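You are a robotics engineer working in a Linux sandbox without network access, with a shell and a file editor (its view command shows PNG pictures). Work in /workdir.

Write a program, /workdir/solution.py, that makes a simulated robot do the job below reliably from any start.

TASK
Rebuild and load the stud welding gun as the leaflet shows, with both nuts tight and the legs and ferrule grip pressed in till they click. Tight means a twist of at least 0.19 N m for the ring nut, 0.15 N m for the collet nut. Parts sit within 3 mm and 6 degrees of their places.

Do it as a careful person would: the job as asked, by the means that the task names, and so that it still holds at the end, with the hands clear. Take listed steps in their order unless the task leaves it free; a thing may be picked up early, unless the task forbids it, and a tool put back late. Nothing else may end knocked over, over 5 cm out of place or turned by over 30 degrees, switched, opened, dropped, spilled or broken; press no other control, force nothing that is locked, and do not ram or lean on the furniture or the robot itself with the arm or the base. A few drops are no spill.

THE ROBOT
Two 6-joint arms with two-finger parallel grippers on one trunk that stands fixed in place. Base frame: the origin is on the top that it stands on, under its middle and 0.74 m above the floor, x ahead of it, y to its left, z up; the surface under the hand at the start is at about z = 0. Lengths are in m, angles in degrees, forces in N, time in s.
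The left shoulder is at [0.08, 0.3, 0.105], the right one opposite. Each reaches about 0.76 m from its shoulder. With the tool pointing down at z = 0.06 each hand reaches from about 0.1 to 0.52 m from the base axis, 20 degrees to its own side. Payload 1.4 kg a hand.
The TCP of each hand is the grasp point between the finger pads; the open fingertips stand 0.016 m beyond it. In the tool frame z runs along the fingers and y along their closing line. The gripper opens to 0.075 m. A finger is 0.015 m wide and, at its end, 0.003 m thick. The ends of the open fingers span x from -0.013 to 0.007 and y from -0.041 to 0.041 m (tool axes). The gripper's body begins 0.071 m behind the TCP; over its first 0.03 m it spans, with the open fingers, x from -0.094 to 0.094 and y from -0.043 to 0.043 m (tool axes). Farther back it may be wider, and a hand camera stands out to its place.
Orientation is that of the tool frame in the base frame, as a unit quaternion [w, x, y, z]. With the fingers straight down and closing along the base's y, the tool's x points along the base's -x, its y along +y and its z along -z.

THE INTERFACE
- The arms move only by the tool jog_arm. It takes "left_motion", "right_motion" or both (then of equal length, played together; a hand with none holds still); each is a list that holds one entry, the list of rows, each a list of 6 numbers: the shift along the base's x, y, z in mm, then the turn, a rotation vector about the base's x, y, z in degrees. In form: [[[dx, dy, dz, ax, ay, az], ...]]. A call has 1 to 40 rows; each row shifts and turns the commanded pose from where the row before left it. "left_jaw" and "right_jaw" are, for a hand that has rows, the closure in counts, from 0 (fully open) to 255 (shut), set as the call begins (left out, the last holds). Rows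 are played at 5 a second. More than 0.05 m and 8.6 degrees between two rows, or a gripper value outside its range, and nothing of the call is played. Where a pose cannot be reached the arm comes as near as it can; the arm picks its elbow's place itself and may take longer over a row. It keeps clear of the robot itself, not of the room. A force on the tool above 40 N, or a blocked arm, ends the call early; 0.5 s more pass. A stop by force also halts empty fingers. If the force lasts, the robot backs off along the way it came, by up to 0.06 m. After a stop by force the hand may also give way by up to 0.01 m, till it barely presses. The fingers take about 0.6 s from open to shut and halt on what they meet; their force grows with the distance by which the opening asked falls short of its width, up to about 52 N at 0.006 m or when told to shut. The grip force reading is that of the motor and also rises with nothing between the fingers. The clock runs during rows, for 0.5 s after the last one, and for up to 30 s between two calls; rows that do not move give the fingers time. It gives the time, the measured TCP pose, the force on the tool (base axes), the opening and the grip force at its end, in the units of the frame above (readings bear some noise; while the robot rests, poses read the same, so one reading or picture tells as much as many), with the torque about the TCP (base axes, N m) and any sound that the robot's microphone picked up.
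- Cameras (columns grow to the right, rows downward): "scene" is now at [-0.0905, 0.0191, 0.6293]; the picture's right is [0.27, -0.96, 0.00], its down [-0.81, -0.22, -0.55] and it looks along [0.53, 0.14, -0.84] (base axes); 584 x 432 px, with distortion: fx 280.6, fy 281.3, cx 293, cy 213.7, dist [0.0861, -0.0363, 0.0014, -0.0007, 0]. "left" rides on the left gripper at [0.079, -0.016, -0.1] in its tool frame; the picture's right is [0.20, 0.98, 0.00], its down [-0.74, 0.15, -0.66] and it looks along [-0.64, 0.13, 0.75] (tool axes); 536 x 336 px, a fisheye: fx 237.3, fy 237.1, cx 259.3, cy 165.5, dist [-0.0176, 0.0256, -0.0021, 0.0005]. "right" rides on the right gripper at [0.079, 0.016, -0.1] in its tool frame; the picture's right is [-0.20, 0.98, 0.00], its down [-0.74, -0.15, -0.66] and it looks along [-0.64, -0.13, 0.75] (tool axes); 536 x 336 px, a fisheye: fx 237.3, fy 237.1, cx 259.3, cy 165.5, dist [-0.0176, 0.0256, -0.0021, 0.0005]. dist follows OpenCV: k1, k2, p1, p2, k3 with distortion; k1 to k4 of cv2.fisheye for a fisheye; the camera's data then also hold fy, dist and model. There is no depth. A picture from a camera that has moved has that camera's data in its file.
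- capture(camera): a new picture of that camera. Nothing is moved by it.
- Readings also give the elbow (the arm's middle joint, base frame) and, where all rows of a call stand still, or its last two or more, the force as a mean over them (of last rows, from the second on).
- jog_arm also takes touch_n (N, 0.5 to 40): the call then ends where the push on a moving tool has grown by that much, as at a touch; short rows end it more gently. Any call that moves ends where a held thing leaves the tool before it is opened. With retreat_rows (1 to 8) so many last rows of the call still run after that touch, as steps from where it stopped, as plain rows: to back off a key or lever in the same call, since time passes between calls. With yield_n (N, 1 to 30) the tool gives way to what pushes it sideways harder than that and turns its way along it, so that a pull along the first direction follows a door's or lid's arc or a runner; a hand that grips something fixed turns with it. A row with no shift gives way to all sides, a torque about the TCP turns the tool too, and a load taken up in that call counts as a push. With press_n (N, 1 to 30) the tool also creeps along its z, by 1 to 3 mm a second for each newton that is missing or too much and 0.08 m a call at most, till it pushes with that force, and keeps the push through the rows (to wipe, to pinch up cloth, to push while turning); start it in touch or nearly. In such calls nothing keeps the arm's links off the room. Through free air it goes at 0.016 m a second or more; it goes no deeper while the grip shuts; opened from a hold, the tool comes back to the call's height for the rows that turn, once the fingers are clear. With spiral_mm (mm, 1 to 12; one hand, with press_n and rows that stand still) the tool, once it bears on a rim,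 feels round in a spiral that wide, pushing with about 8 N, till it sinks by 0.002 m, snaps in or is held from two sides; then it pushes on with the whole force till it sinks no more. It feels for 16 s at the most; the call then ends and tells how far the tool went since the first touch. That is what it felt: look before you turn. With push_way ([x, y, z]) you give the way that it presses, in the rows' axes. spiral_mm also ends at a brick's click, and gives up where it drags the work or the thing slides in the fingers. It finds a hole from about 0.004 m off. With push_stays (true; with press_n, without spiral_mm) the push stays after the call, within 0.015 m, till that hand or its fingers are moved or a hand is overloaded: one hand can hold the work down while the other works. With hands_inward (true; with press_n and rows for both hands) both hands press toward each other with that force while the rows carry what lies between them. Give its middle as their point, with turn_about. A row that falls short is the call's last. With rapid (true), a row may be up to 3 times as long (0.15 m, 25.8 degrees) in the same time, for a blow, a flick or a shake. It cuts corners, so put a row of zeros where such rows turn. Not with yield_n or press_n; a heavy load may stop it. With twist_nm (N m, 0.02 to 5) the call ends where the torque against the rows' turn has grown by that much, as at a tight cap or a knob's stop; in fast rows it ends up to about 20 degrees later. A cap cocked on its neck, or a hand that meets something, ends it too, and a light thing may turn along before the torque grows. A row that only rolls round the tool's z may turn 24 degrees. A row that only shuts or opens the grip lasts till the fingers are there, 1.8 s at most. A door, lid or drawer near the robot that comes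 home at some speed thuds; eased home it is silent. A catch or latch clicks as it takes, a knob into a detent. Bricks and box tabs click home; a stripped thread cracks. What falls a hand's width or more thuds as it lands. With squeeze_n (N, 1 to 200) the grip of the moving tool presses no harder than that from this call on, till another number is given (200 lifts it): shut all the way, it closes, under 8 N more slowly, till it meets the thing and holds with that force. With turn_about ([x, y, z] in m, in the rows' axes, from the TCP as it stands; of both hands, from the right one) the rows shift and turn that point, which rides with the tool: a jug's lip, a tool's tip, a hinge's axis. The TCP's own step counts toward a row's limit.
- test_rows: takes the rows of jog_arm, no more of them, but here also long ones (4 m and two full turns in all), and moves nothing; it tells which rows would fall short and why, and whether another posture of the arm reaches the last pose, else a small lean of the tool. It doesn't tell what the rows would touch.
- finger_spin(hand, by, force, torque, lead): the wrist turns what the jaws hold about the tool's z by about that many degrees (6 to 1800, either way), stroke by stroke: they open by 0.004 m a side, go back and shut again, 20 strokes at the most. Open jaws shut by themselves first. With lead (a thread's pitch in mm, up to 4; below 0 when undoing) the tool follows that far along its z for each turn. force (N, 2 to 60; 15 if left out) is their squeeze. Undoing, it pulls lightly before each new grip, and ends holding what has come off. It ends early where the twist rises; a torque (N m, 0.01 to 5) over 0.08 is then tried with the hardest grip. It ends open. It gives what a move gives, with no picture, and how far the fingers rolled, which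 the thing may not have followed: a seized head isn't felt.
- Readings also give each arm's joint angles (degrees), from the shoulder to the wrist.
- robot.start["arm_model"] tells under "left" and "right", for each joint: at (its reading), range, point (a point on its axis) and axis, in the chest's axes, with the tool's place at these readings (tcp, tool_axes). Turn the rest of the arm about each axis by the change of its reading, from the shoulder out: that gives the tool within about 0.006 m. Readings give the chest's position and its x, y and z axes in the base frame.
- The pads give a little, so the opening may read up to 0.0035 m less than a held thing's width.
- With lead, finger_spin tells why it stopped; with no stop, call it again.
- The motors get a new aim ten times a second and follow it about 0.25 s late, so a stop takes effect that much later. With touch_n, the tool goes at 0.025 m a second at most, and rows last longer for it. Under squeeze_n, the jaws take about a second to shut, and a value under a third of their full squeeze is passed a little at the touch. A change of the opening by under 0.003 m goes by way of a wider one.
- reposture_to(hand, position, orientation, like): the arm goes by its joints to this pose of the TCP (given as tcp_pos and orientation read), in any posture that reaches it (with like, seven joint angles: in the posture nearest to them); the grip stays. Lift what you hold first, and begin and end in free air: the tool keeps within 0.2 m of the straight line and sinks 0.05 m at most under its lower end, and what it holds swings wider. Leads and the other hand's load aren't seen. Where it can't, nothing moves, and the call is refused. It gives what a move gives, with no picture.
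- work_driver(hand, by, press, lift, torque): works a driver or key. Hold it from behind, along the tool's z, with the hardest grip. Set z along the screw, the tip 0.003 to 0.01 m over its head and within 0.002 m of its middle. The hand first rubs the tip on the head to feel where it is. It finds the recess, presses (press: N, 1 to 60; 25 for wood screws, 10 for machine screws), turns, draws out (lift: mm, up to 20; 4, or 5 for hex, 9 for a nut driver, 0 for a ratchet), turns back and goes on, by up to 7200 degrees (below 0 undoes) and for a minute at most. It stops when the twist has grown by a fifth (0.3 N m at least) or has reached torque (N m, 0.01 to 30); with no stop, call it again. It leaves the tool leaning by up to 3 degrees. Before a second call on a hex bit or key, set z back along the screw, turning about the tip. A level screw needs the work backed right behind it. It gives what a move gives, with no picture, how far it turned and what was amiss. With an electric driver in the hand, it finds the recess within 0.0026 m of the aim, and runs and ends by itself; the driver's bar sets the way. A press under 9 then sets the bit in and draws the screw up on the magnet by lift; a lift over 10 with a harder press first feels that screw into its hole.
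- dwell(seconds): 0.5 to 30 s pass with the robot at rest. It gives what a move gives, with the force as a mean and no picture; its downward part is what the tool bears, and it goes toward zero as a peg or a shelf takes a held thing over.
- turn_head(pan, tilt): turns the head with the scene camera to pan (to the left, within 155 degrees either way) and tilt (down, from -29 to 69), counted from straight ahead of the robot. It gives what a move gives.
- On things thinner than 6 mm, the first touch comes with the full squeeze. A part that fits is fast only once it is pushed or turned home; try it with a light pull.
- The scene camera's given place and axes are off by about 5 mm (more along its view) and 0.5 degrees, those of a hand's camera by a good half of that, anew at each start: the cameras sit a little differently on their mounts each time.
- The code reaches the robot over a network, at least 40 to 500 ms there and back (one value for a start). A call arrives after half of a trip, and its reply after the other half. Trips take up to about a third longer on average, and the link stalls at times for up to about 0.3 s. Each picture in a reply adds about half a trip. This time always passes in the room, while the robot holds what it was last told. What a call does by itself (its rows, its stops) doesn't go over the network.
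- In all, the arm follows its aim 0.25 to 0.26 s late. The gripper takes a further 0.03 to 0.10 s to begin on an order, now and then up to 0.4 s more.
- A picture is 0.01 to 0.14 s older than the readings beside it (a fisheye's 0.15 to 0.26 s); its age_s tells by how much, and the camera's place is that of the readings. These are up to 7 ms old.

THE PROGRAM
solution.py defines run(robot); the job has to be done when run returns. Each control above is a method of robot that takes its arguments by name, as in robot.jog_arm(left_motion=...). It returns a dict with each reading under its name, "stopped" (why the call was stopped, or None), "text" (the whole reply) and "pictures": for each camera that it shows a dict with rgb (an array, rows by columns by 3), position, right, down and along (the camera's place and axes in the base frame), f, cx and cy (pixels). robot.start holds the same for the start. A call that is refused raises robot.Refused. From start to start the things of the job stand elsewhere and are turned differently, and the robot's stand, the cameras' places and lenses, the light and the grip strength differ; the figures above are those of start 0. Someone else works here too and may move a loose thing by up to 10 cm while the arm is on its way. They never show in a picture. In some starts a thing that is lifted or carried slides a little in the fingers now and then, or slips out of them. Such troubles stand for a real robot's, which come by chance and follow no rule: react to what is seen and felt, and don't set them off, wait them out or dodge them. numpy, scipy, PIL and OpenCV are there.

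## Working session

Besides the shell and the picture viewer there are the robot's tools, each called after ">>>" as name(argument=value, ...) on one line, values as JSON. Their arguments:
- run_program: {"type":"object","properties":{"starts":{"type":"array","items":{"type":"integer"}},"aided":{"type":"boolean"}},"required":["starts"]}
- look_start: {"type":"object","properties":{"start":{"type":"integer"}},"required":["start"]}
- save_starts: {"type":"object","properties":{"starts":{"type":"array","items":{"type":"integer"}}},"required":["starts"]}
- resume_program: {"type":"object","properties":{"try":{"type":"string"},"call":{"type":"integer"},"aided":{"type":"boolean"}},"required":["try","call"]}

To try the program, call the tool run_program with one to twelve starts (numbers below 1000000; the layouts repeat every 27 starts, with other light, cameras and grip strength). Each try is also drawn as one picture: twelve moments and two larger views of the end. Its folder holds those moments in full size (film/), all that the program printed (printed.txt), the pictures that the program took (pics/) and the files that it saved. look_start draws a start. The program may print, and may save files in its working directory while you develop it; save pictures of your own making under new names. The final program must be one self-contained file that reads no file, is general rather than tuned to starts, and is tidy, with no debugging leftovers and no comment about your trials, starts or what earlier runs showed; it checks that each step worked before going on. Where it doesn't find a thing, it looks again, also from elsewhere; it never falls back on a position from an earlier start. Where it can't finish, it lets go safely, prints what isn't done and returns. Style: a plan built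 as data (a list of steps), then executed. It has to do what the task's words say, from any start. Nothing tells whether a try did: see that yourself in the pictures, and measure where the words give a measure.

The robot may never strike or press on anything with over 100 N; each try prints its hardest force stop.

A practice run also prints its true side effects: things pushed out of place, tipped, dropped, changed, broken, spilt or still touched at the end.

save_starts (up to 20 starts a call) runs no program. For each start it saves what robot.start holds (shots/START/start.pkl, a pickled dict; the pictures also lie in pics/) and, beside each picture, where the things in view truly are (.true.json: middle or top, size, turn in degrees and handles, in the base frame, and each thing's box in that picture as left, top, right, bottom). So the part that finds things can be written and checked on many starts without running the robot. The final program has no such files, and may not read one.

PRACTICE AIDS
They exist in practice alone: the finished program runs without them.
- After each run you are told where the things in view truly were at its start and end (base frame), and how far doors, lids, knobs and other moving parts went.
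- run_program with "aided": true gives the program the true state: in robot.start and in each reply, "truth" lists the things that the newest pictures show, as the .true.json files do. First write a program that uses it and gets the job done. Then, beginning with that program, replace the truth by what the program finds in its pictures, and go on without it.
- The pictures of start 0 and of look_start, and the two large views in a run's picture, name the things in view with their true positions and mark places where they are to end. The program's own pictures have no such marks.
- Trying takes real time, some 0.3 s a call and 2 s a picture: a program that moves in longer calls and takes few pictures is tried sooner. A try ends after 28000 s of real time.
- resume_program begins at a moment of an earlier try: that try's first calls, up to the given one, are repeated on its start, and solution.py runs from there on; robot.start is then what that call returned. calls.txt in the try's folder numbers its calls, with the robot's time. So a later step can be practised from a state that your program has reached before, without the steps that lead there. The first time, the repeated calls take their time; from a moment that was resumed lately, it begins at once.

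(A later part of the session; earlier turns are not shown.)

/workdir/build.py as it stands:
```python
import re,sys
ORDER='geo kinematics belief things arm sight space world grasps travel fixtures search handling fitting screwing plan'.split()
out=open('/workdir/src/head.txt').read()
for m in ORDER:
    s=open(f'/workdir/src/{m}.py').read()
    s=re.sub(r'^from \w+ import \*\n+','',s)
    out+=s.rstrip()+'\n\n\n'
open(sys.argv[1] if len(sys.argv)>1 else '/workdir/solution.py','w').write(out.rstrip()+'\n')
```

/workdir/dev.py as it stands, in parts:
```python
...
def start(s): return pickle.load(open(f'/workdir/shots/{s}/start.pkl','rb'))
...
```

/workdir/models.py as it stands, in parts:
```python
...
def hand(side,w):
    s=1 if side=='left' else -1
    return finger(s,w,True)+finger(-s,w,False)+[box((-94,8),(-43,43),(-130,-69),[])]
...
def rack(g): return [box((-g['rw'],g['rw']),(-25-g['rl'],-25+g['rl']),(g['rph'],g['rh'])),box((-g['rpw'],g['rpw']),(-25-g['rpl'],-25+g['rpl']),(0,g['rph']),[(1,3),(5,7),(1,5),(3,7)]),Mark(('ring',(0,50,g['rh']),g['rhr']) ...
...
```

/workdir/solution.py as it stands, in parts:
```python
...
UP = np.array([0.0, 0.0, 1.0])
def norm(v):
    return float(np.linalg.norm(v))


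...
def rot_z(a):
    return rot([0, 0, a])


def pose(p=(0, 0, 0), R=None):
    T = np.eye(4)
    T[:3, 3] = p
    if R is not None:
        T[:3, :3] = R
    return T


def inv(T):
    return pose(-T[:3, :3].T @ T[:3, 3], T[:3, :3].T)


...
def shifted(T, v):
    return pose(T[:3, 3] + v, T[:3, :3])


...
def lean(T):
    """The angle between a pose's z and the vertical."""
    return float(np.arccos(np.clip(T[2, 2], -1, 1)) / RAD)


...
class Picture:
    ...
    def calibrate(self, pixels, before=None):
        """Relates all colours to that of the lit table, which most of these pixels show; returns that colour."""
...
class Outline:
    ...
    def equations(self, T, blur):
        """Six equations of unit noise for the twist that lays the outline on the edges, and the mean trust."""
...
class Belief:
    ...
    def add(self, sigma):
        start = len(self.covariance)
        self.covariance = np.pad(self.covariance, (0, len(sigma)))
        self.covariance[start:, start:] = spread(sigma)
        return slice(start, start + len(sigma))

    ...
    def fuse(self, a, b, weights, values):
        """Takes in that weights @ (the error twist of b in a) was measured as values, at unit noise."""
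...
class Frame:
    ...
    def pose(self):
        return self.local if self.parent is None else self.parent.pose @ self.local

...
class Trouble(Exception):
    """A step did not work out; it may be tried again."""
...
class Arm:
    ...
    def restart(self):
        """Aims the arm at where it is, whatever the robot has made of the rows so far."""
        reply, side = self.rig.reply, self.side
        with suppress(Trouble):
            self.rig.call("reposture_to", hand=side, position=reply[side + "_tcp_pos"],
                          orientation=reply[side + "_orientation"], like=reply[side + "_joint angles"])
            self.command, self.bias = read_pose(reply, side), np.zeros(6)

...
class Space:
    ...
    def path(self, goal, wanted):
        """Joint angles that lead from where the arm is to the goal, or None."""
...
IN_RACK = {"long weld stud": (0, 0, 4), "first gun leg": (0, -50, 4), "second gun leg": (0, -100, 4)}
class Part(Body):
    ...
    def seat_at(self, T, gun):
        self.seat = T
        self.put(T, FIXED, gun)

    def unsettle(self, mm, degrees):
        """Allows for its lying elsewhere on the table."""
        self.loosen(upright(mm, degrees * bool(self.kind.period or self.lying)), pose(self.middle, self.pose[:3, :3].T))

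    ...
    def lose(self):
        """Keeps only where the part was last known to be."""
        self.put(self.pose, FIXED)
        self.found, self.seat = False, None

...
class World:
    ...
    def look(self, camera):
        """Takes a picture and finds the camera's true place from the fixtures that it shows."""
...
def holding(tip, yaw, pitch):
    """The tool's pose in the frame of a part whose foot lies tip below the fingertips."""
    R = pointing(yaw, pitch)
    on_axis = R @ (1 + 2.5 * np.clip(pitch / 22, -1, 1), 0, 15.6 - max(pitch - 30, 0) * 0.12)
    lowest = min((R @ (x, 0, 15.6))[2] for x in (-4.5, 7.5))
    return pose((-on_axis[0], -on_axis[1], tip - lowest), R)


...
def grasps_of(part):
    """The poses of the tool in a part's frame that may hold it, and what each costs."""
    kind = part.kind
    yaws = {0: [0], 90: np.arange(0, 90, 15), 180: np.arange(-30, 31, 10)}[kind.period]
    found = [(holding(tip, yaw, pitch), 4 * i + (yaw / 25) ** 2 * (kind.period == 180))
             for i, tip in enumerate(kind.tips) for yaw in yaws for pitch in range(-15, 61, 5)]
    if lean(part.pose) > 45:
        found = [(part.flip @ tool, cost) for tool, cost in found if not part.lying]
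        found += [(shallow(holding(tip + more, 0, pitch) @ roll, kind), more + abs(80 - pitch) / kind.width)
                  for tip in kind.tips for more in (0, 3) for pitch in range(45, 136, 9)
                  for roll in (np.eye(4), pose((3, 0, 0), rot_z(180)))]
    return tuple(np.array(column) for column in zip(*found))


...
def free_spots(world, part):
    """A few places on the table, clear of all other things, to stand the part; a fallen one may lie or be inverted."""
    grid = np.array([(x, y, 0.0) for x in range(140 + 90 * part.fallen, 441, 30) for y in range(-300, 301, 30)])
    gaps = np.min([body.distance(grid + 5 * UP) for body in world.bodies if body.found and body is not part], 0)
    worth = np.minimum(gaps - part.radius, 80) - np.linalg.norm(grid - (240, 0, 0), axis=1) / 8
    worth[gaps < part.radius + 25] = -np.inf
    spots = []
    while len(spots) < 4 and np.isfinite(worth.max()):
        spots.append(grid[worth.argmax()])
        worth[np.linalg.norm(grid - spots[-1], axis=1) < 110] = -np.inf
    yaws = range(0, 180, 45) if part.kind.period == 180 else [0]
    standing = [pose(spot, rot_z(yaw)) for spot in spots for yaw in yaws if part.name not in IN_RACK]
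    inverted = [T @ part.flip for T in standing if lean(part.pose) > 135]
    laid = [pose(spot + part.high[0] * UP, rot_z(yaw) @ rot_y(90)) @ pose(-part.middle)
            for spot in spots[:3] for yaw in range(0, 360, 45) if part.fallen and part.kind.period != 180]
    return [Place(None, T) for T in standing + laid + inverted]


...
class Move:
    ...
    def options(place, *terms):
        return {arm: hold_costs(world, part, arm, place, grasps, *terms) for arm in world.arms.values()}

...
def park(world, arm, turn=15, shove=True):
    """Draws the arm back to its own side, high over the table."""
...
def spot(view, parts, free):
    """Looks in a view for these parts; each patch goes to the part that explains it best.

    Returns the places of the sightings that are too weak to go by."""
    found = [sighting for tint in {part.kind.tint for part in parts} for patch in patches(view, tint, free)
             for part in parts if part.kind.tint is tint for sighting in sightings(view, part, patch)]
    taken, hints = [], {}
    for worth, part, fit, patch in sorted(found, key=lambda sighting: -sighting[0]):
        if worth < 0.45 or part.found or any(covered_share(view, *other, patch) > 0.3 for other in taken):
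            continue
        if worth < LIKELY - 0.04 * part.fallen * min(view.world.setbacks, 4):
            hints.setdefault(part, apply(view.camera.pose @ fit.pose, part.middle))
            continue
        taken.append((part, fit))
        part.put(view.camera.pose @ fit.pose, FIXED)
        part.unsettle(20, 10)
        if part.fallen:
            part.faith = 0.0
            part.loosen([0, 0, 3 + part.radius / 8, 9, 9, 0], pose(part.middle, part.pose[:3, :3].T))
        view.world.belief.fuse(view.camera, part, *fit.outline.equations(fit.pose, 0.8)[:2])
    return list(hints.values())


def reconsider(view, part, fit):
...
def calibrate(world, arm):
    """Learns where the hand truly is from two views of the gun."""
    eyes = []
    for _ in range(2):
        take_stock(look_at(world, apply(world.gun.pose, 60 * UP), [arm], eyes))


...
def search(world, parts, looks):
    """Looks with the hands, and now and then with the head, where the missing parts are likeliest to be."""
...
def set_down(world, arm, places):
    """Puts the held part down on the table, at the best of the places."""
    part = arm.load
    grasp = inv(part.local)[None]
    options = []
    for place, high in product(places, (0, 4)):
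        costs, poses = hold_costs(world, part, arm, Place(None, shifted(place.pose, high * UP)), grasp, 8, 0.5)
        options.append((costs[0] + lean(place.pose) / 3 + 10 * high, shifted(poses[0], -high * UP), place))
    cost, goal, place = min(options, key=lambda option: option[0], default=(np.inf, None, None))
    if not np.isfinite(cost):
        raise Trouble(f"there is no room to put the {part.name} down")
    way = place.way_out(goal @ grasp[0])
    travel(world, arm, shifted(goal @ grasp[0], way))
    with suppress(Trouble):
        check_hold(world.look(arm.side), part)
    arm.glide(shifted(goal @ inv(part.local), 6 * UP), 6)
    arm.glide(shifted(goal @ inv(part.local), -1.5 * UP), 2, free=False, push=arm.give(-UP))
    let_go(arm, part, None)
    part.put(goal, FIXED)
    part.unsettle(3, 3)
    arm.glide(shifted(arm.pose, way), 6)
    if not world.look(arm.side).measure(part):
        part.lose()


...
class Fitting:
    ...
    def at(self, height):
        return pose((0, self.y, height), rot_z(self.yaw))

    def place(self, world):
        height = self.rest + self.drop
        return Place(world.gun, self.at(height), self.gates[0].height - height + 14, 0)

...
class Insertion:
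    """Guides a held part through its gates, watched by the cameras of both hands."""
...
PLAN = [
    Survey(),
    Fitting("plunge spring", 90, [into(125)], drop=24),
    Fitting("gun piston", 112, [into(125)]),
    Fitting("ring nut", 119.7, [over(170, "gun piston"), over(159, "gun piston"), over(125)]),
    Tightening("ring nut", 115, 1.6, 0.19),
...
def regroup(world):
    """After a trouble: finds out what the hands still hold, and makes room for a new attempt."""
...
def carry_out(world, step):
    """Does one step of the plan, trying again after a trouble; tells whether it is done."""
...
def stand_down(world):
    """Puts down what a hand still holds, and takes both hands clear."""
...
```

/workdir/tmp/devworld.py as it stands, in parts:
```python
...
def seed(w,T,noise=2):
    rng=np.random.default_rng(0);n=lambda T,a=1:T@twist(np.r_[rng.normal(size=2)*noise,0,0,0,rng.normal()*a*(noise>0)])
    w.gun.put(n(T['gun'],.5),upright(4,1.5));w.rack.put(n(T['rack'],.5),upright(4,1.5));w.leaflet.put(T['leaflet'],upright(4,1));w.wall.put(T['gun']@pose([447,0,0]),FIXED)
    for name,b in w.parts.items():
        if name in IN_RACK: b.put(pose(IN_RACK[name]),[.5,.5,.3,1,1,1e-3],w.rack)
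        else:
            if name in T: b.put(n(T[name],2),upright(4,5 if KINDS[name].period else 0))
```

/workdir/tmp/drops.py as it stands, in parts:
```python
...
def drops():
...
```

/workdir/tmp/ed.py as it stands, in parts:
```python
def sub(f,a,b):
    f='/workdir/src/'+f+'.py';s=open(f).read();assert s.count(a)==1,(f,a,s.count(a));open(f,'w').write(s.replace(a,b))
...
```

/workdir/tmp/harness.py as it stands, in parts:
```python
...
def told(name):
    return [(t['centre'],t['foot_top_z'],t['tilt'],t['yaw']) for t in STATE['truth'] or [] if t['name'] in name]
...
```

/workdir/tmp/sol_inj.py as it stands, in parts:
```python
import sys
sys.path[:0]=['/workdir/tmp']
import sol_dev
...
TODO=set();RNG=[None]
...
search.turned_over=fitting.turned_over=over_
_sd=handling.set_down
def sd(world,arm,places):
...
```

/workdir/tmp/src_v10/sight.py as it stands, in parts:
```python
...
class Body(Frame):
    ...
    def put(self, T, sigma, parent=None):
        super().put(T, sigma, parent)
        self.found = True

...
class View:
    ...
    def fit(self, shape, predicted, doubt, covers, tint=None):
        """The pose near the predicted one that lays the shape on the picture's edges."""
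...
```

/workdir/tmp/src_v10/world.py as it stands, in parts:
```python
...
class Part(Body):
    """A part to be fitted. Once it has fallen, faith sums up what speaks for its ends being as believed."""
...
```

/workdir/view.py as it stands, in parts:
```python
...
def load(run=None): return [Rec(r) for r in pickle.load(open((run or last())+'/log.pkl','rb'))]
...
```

```bash
cd /workdir && sed -n 80,122p src/fixtures.py; cat tmp/devworld.py; cat tmp/ed.py; cat src/travel.py | sed -n 1,85p
```

```text
            T = view.camera.pose @ fit.pose
            place = (*T[:2, 3], bearing(T[:, 0]))
            support = fit.trust * len(fit.outline) / (len(fit.outline) + 60)
            options.append((support + 0.3 * ballot.count(np.array([place]))[0], place))
    worth, place = max(options)
    body.put(planar(place), upright(8, 2))
    body.found = worth > 0.65 and view.measure(body)
    return body.found


def stock_rack(world, view):
    """Finds the end of the rack at which the legs stand, and puts the stud and the legs in their holes."""
    rack, options = world.rack, []
    for T in (rack.pose @ pose((0, -50, 0), rot_z(180)), rack.pose):
        rack.put(T, upright(2, 0.5))
        for name, hole in IN_RACK.items():
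            world.parts[name].put(pose(hole), [0.5, 0.5, 0.3, 1, 1, 1e-3], rack)
        options.append((sum(fit.trust for fit in (view.find(world.parts[name]) for name in IN_RACK) if fit), T))
    rack.put(max(options, key=lambda option: option[0])[1], upright(5, 1))
    if abs(options[0][0] - options[1][0]) < 0.5 or not view.measure(rack):
        for body in (rack, *(world.parts[name] for name in IN_RACK)):
            body.found = False


def find_fixtures(world, view):
    """Looks in a view of the scene camera for the fixtures that are still missing; tells whether all are known."""
    def anywhere(yaws):
        return np.array([(x, y, yaw) for x, y, _ in WORK_AREA for yaw in yaws])

    if not world.gun.found:
        find_fixture(view, world.gun, GUN_SIGNS, anywhere(range(0, 360, 10)), (15, 15, 10))
    if not world.rack.found and find_fixture(view, world.rack, RACK_SIGNS, anywhere(range(0, 180, 6)), (15, 15, 6)):
        stock_rack(world, view)
    if not world.wall.found:
        places = np.array([(far * np.cos(a * RAD), far * np.sin(a * RAD), a)
                           for far in range(300, 1200, 15) for a in range(-120, 120, 2)])
        world.wall.put(planar(Ballot(view, WALL_SIGNS).favourites(places, (15, 15, 2), 4)[0]), FIXED)
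    if not world.leaflet.found:
        facing = bearing(world.wall.pose[:, 0]) - 90
        places = lattice(range(-100, 901, 20), range(-800, 801, 20), facing + np.arange(-36, 37, 6))
        places = places[world.wall.distance(places * [1, 1, 0]) > 80]
        find_fixture(view, world.leaflet, LEAFLET_SIGNS, places, (20, 20, 6), 40)
    return all(fixture.found for fixture in world.fixtures)
from plan import *
import dev
NAMES={'first gun leg':'gun leg','second gun leg':'gun leg2'}
class Fake:
    Refused=ValueError
    def __init__(s,start): s.start=start
def seed(w,T,noise=2):
    rng=np.random.default_rng(0);n=lambda T,a=1:T@twist(np.r_[rng.normal(size=2)*noise,0,0,0,rng.normal()*a*(noise>0)])
    w.gun.put(n(T['gun'],.5),upright(4,1.5));w.rack.put(n(T['rack'],.5),upright(4,1.5));w.leaflet.put(T['leaflet'],upright(4,1));w.wall.put(T['gun']@pose([447,0,0]),FIXED)
    for name,b in w.parts.items():
        if name in IN_RACK: b.put(pose(IN_RACK[name]),[.5,.5,.3,1,1,1e-3],w.rack)
        else:
            if name in T: b.put(n(T[name],2),upright(4,5 if KINDS[name].period else 0))
def sub(f,a,b):
    f='/workdir/src/'+f+'.py';s=open(f).read();assert s.count(a)==1,(f,a,s.count(a));open(f,'w').write(s.replace(a,b))
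def cut(f,a,b,new):
    f='/workdir/src/'+f+'.py';s=open(f).read();assert s.count(a)==1,(f,a,s.count(a));i=s.index(a);j=len(s) if b is None else s.index(b,i+1);open(f,'w').write(s[:i]+new+s[j:])
from grasps import *

# ---------------------------------------------------------------- getting there and looking

SIGHT_LINE = rot_y(-27) @ UP
TUCKED = (-35.0, -5, -12, 0, 0)


def travel(world, arm, goal, width=None, shove=True):
    """Takes the arm, with its load, clear of everything to a true pose of the tool; the other may have to make way.

    Empty fingers get to width: they close before the way and open after it."""
    q, other = arm.joints_along([goal])[0], world.other(arm)
    if np.abs(arm.bias).max() > 1.3:
        arm.restart()
    narrow = min(arm.width, width or arm.width)
    space = Space(world, arm, narrow, None if arm.load is None else (arm.load, arm.load.local))
    unsure = np.sqrt(np.trace(world.belief.doubt(None, arm.wrist)[:3, :3]))
    way = not space.meets_other(q) and (space.path(q, 22 + unsure) or space.path(q, 10 + unsure / 2))
    if way:
        arm.must_follow(paced(arm.side, way), **(dict(width=width, squeeze_n=200) if width == narrow else {}))
        if width is not None and width > narrow + 1:
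            arm.open_to(width)
    elif shove and other.load is None:
        park(world, other, shove=False)
        travel(world, arm, goal, width, False)
    else:
        raise Trouble(f"no free way for the {arm.side} arm")


def park(world, arm, turn=15, shove=True):
    """Draws the arm back to its own side, high over the table."""
    outward = 1 if arm.side == "left" else -1
    q = np.array([(outward * (turn + more), *TUCKED) for more in (0, 20, 40, -15)])
    room = Space(world, arm, arm.FULL_WIDTH).room(q)
    if room.max() < 0:
        raise Trouble(f"there is no room for the {arm.side} arm")
    travel(world, arm, arm.wrist.true(q[room.clip(None, 45).argmax()]), shove=shove)


def viewpoints(world, arm, target, pitches, distances):
    """Poses of the tool whose camera has the target just clear of the fingertips, and their costs."""
    mount = world.cameras[arm.side].local[:3, 3]
    turns = [pointing(yaw, pitch) for yaw in range(0, 360, 12) for pitch in pitches]
    tools = np.array([pose(target - R @ (far * SIGHT_LINE + mount), R) for R in turns for far in distances])
    space = Space(world, arm, arm.FULL_WIDTH, alone=True)
    costs = posture_costs(space, tools)
    tools, costs = tools[np.isfinite(costs)], costs[np.isfinite(costs)]
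    if not len(costs):
        raise Trouble(f"the {arm.side} hand cannot look there")
    q = arm.wrist.joints_for(tools)
    costs += 30 * screened(world, arm, tools, target) + np.abs(q - arm.joints).max(1) / 40
    return tools, costs + (30 - space.room(q)).clip(0) / 2


def travel_to_best(world, arm, tools, costs, shove):
    """Takes the open hand to the cheapest of the poses that there is a way to."""
    for _ in range(3):
        best = tools[costs.argmin()]
        with suppress(Trouble):
            if norm(best[:3, 3] - arm.pose[:3, 3]) > 15:
                travel(world, arm, best, arm.FULL_WIDTH, shove)
            return
        costs = costs + 1e3 * (np.linalg.norm(tools[:, :3, 3] - best[:3, 3], axis=1) < 110)
    raise Trouble(f"no free way for the {arm.side} arm")


def stand_by(world, arm, busy, y=0):
    """Puts the arm where its camera sees the gun at this y from the side, clear of the other hand's poses busy.

    Where there is no such place, it stays."""
    with suppress(Trouble):
        tools, costs = viewpoints(world, arm, apply(world.gun.pose, 165 * UP), (10, 25, 40, 55), (270, 330, 400, 470))
        other = world.other(arm)
        stops = other.wrist.joints_for(np.array(busy))
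        way = np.concatenate([np.linspace(a, b, 4) for a, b in zip([other.joints, *stops], stops)])[1:]
        balls = outline_balls(arm, arm.wrist.joints_for(tools))
        gaps = ball_gaps(balls, outline_balls(other, way).reshape(1, -1, 4))
        costs += 3 * (45 - np.minimum(gaps, ball_gaps(balls, outline_balls(other, other.joints[None])))).clip(0)
        sight = unit((world.gun.position - tools[:, :3, 3]) * [1, 1, 0])
        costs += (80 + 25 * min(world.setbacks, 3) - gaps).clip(0) / 2
        costs += 8 * (sight @ np.cross(busy[-1][:3, 1], UP)) ** 2
        costs += 40 * (np.sign(y) * sight @ world.gun.pose[:3, 1] - 0.5).clip(0)
        costs += np.linalg.norm(tools[:, :2, 3] - world.gun.position[:2], axis=1) / 40
        travel_to_best(world, arm, tools, costs, False)
```

```bash
cd /workdir && cat > tmp/fix1.py <<'EOF'
import sys; sys.path.insert(0,'/workdir/tmp')
from ed import *
sub('world','''    def unsettle(self, mm, degrees):''','''    def shelve(self, rack):
        self.put(pose(IN_RACK[self.name]), [0.5, 0.5, 0.3, 1, 1, 1e-3], rack)

    def at_its_hole(self, rack):
        """Tells whether it stands about where its hole in the rack is."""
        miss = inv(rack.pose @ pose(IN_RACK[self.name])) @ self.pose
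        return norm(miss[:3, 3]) < 22 and lean(miss) < 20

    def unsettle(self, mm, degrees):''')
sub('fixtures','''        for name, hole in IN_RACK.items():
            world.parts[name].put(pose(hole), [0.5, 0.5, 0.3, 1, 1, 1e-3], rack)
''','''        for name in IN_RACK:
            world.parts[name].shelve(rack)
''')
sub('search','''        view.world.belief.fuse(view.camera, part, *fit.outline.equations(fit.pose, 0.8)[:2])
''','''        view.world.belief.fuse(view.camera, part, *fit.outline.equations(fit.pose, 0.8)[:2])
        if part.name in IN_RACK and part.at_its_hole(view.world.rack):
            part.shelve(view.world.rack)
''')
sub('grasps','''    """The poses of the tool in a part's frame that may hold it, and what each costs."""
    kind = part.kind
    yaws = {0: [0], 90: np.arange(0, 90, 15), 180: np.arange(-30, 31, 10)}[kind.period]
    found = [(holding(tip, yaw, pitch), 4 * i + (yaw / 25) ** 2 * (kind.period == 180))
             for i, tip in enumerate(kind.tips) for yaw in yaws for pitch in range(-15, 61, 5)]
''','''    """The poses of the tool in a part's frame that may hold it, and what each costs.

    On an inverted part the fingers reach down to the stretch by which it is usually held."""
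    kind = part.kind
    yaws = {0: [0], 90: np.arange(0, 90, 15), 180: np.arange(-30, 31, 10)}[kind.period]
    tips = [min(tip, kind.height - tip - 4) if lean(part.pose) > 135 else tip for tip in kind.tips]
    found = [(holding(tip, yaw, pitch), 4 * i + (yaw / 25) ** 2 * (kind.period == 180))
             for i, tip in enumerate(tips) for yaw in yaws for pitch in range(-15, 61, 5)]
''')
sub('grasps','''    """A few places on the table, clear of all other things, to stand the part; a fallen one may lie or be inverted."""
''','''    """A few places on the table, clear of all other things, to stand the part; a fallen one may lie or be inverted.

    A part from the rack is given a place only where it has fallen or has to leave the hand."""
''')
sub('grasps','''    standing = [pose(spot, rot_z(yaw)) for spot in spots for yaw in yaws if part.name not in IN_RACK]
''','''    stranded = part.name in IN_RACK and isinstance(part.parent, Wrist)
    standing = [pose(spot, rot_z(yaw)) for spot in spots for yaw in yaws if stranded or part.name not in IN_RACK]
''')
sub('grasps','''for yaw in range(0, 360, 45) if part.fallen and part.kind.period != 180]''','''for yaw in range(0, 360, 45) if stranded or part.fallen and part.kind.period != 180]''')
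sub('handling','''    """Puts the held part down on the table, at the best of the places."""
    part = arm.load
    grasp = inv(part.local)[None]
''','''    """Puts the held part down on the table, at the best of the places; one from the rack had better lie."""
    part = arm.load
    grasp, steady = inv(part.local)[None], 90 * (part.name in IN_RACK)
''')
sub('handling','''        options.append((costs[0] + lean(place.pose) / 3 + 10 * high, shifted(poses[0], -high * UP), place))
''','''        cost = costs[0] + abs(lean(place.pose) - steady) / 3 + 10 * high
        options.append((cost, shifted(poses[0], -high * UP), place))
''')
EOF
python3 tmp/fix1.py && python3 build.py && awk 'length>120' solution.py | head; cat py; grep -n "def measure" -A22 src/sight.py | head -70
cat > tmp/sol_res.py <<'EOF'
# resumes from a moment of a failed try: the state is seeded, the named step is the next one
import sys
sys.path[:0]=['/workdir/tmp']
import sol_inj
from sol_inj import *
class Fresh:
    def __init__(s,robot):
        s._r=robot;s.Refused=robot.Refused;pics={}
        for c in ('scene','left','right'):
            r=robot.capture(camera=c);pics[c]=r['pictures'][c]
        s.start=dict(r,pictures=pics)
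    def __getattr__(s,k): return getattr(s._r,k)
def resume(robot,start,name,fallen,prepare=None):
    L=pickle.load(open('/workdir/tmp/layouts.pkl','rb'))[start%27]
    w=World(Spy(Fresh(robot)));seed(w,L,0);W['w']=w
    for a in w.arms.values(): a.restart()
    k=[i for i,s in enumerate(plan.PLAN) if isinstance(s,fitting.Fitting) and s.name==name][0]
    for s in plan.PLAN[1:k]:
        p=w.parts[s.name];p.seat_at(s.at(s.rest) if isinstance(s,fitting.Fitting) else pose(s.rest*UP),w.gun)
    w.look('scene')
    for a in w.arms.values():
        tv.park(w,a);search.calibrate(w,a);tv.park(w,a)
    p=w.parts[name];p.lose();p.fallen=fallen
    if prepare: prepare(w)
    left=plan.PLAN[k:]
    while left and plan.carry_out(w,left[0]): left.pop(0)
    plan.stand_down(w);print('\nleft',*map(str,left))
EOF
python3 - <<'EOF'
import pickle;L=pickle.load(open('/workdir/tmp/layouts.pkl','rb'));print(sorted(L)[:30], L[412%27]['ferrule grip'][:3,3])
EOF
```

```text
#!/bin/bash
OMP_NUM_THREADS=1 OPENBLAS_NUM_THREADS=1 PYTHONPATH=$PYTHONPATH:/workdir:/workdir/src:/workdir/tmp exec python3 "$@"
115:    def measure(self, body, least=0.4, play=True):
116-        """Sharpens the belief with the body's edges; tells whether it was seen about where expected.
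117-
118-        With play, a poor fit is tried again as if the camera's wrist had given."""
119-        fit = self.find(body) if body.found else None
120-        if fit is None:
121-            return False
122-        wrist = self.camera.parent
123-        if play and fit.merit < 0.9 and self.name in SIDES and wrist is not body.parent:
124-            wider = self.find(body, spread(wrist.PLAY, inv(body.pose) @ wrist.pose))
125-            if wider is not None and wider.merit > max(fit.merit + 0.12, least + 0.15):
126-                wrist.loosen(wrist.PLAY)
127-                fit = wider
128-        if fit.merit >= least:
129-            self.world.belief.fuse(self.camera, body, fit.weights, fit.values)
130-        return fit.merit >= least
131-
132:    def measure_fingers(self):
133-        belief, wrist = self.world.belief, self.camera.parent
134-        fit = self.fit(self.hands[self.name], inv(self.camera.local), belief.doubt(self.camera, wrist), [])
135-        if fit is not None and fit.trust > 0.3:
136-            belief.fuse(self.camera, wrist, fit.weights, fit.values)
137-
138-
139-@dataclass
140-class Fit:
141-    """A measured pose in a camera, its equations, and how well edges and tint agree with it."""
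142-    pose: np.ndarray
143-    weights: np.ndarray
144-    values: np.ndarray
145-    trust: float
146-    contrast: float
147-    outline: Outline
148-
149-    @property
150-    def merit(self):
151-        return self.trust + 0.5 * max(self.contrast, 0)
152-
153-    def levered_merit(self, covariance):
154-        """The merit with most weight on the points that tell poses within the covariance apart."""
[0, 1, 2, 3, 4, 5, 6, 7, 8, 9, 10, 11, 12, 13, 14, 15, 16, 17, 18, 19, 20, 21, 22, 23, 24, 25, 26] [ 489. -180.    0.]
```

```bash
cd /workdir && (cat tmp/sol_res.py; echo "run=guarded(lambda robot: resume(robot,412,'ferrule grip',True))") > solution.py
```

```text
(no output)
```

>>> resume_program(try="055_start412", call=461, aided=true)

```text
start 412: the program ran to its end; ended at 915 s after 3 calls; force stops 0; side effects: none; picture: runs/058_start412/film.png
truly, at the start (base frame, m): plunge spring middle [0.454, 0.294, 0.011], turned 123.0 degrees; gun piston middle [0.366, 0.306, 0.029], turned -150.0 degrees; dust bellows middle [0.35, 0.233, 0.011], turned 58.0 degrees; stud collet middle [0.295, -0.112, 0.019], turned -29.0 degrees; long weld stud middle [0.38, -0.145, 0.029], turned -90.0 degrees; foot plate middle [0.192, 0.204, 0.006], turned -143.0 degrees; ceramic ferrule middle [0.234, 0.077, 0.008], turned 138.0 degrees; ring nut middle [0.238, -0.033, 0.008], turned 55.0 degrees; collet nut middle [0.242, 0.355, 0.008], turned 104.0 degrees; gun leg middle [0.38, -0.195, 0.063], turned -90.0 degrees; gun leg middle [0.38, -0.245, 0.063], turned -90.0 degrees; ferrule grip middle [0.489, -0.18, 0.01], turned 116.0 degrees; leaflet middle [0.623, 0.329, 0.133], turned -96.0 degrees
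truly, at the end (base frame, m): gun piston middle [0.33, 0.1, 0.141], turned -180.0 degrees; dust bellows middle [0.33, 0.1, 0.142], turned 48.0 degrees; stud collet middle [0.33, 0.1, 0.173], turned 13.0 degrees; long weld stud middle [0.33, 0.1, 0.198], turned -12.0 degrees; foot plate middle [0.329, 0.099, 0.193], turned -89.0 degrees; ceramic ferrule middle [0.234, 0.077, 0.008], turned 138.0 degrees; ring nut middle [0.33, 0.1, 0.123], turned 42.0 degrees; collet nut middle [0.33, 0.1, 0.166], turned 32.0 degrees; gun leg middle [0.315, 0.246, 0.005], turned 64.0 degrees; gun leg middle [0.33, 0.054, 0.149], turned -60.0 degrees; ferrule grip middle [0.504, -0.261, 0.01], turned 109.0 degrees; leaflet middle [0.623, 0.329, 0.133], turned -96.0 degrees
Traceback (most recent call last):
  File "/workdir/tmp/harness.py", line 71, in run
    try: f(robot)
         ~^^^^^^^
  File "solution.py", line 28, in <lambda>
    run=guarded(lambda robot: resume(robot,412,'ferrule grip',True))
                              ~~~~~~^^^^^^^^^^^^^^^^^^^^^^^^^^^^^^^
  File "solution.py", line 15, in resume
    w=World(Spy(Fresh(robot)));seed(w,L,0);W['w']=w
  File "/workdir/src/world.py", line 116, in __init__
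    self.rig = Rig(robot, self.belief)
               ~~~^^^^^^^^^^^^^^^^^^^^
  File "/workdir/src/arm.py", line 173, in __init__
    self.arms = {side: Arm(self, side, Wrist(belief, side)) for side in SIDES}
                       ~~~^^^^^^^^^^^^^^^^^^^^^^^^^^^^^^^^^
  File "/workdir/src/arm.py", line 45, in __init__
    self.command = read_pose(rig.reply, side)
                   ~~~~~~~~~^^^^^^^^^^^^^^^^^
  File "/workdir/src/arm.py", line 22, in read_pose
    w, x, y, z = reply[side + "_orientation"]
                 ~~~~~^^^^^^^^^^^^^^^^^^^^^^^
KeyError: 'left_orientation'

real 2 s cpu 1 s
```

```bash
cd /workdir && (cat tmp/sol_res.py; echo "run=guarded(lambda robot: resume(robot,420,'second gun leg',False))") > solution.py
```

```text
(no output)
```

>>> resume_program(try="056_start420", call=389, aided=true)

```text
start 420: the program ran to its end; ended at 865 s after 3 calls; force stops 0; side effects: none; picture: runs/059_start420/film.png
truly, at the start (base frame, m): plunge spring middle [0.372, 0.219, 0.011], turned 147.0 degrees; dust bellows middle [0.153, 0.509, 0.011], turned -17.0 degrees; stud collet middle [0.258, 0.001, 0.019], turned 27.0 degrees; long weld stud middle [0.33, -0.095, 0.029], turned -90.0 degrees; foot plate middle [0.43, 0.054, 0.006], turned -96.0 degrees; ceramic ferrule middle [0.255, -0.178, 0.008], turned 121.0 degrees; ring nut middle [0.306, 0.377, 0.008], turned -177.0 degrees; collet nut middle [0.299, 0.561, 0.008], turned 63.0 degrees; gun leg middle [0.33, -0.145, 0.063], turned -90.0 degrees; gun leg middle [0.33, -0.195, 0.063], turned -90.0 degrees; ferrule grip middle [0.191, 0.251, 0.01], turned -69.0 degrees; leaflet middle [0.566, 0.453, 0.133], turned -78.0 degrees
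truly, at the end (base frame, m): gun piston middle [0.28, 0.15, 0.141], turned 180.0 degrees; dust bellows middle [0.125, 0.106, 0.011], turned 11.0 degrees; stud collet middle [0.28, 0.15, 0.173], turned 38.0 degrees; long weld stud middle [0.28, 0.15, 0.198], turned -63.0 degrees; foot plate middle [0.43, 0.054, 0.006], turned -96.0 degrees; ceramic ferrule middle [0.255, -0.178, 0.008], turned 121.0 degrees; ring nut middle [0.28, 0.15, 0.123], turned 83.0 degrees; collet nut middle [0.28, 0.15, 0.166], turned 4.0 degrees; gun leg middle [0.091, 0.218, 0.005], turned 174.0 degrees; gun leg middle [0.33, -0.195, 0.063], turned -90.0 degrees; ferrule grip middle [0.191, 0.251, 0.01], turned -69.0 degrees
Traceback (most recent call last):
  File "/workdir/tmp/harness.py", line 71, in run
    try: f(robot)
         ~^^^^^^^
  File "solution.py", line 28, in <lambda>
    run=guarded(lambda robot: resume(robot,420,'second gun leg',False))
                              ~~~~~~^^^^^^^^^^^^^^^^^^^^^^^^^^^^^^^^^^
  File "solution.py", line 15, in resume
    w=World(Spy(Fresh(robot)));seed(w,L,0);W['w']=w
  File "/workdir/src/world.py", line 116, in __init__
    self.rig = Rig(robot, self.belief)
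               ~~~^^^^^^^^^^^^^^^^^^^^
  File "/workdir/src/arm.py", line 173, in __init__
    self.arms = {side: Arm(self, side, Wrist(belief, side)) for side in SIDES}
                       ~~~^^^^^^^^^^^^^^^^^^^^^^^^^^^^^^^^^
  File "/workdir/src/arm.py", line 45, in __init__
    self.command = read_pose(rig.reply, side)
                   ~~~~~~~~~^^^^^^^^^^^^^^^^^
  File "/workdir/src/arm.py", line 22, in read_pose
    w, x, y, z = reply[side + "_orientation"]
                 ~~~~~^^^^^^^^^^^^^^^^^^^^^^^
KeyError: 'left_orientation'

real 4 s cpu 1 s
```

```bash
cd /workdir && python3 build.py
```

```text
(no output)
```

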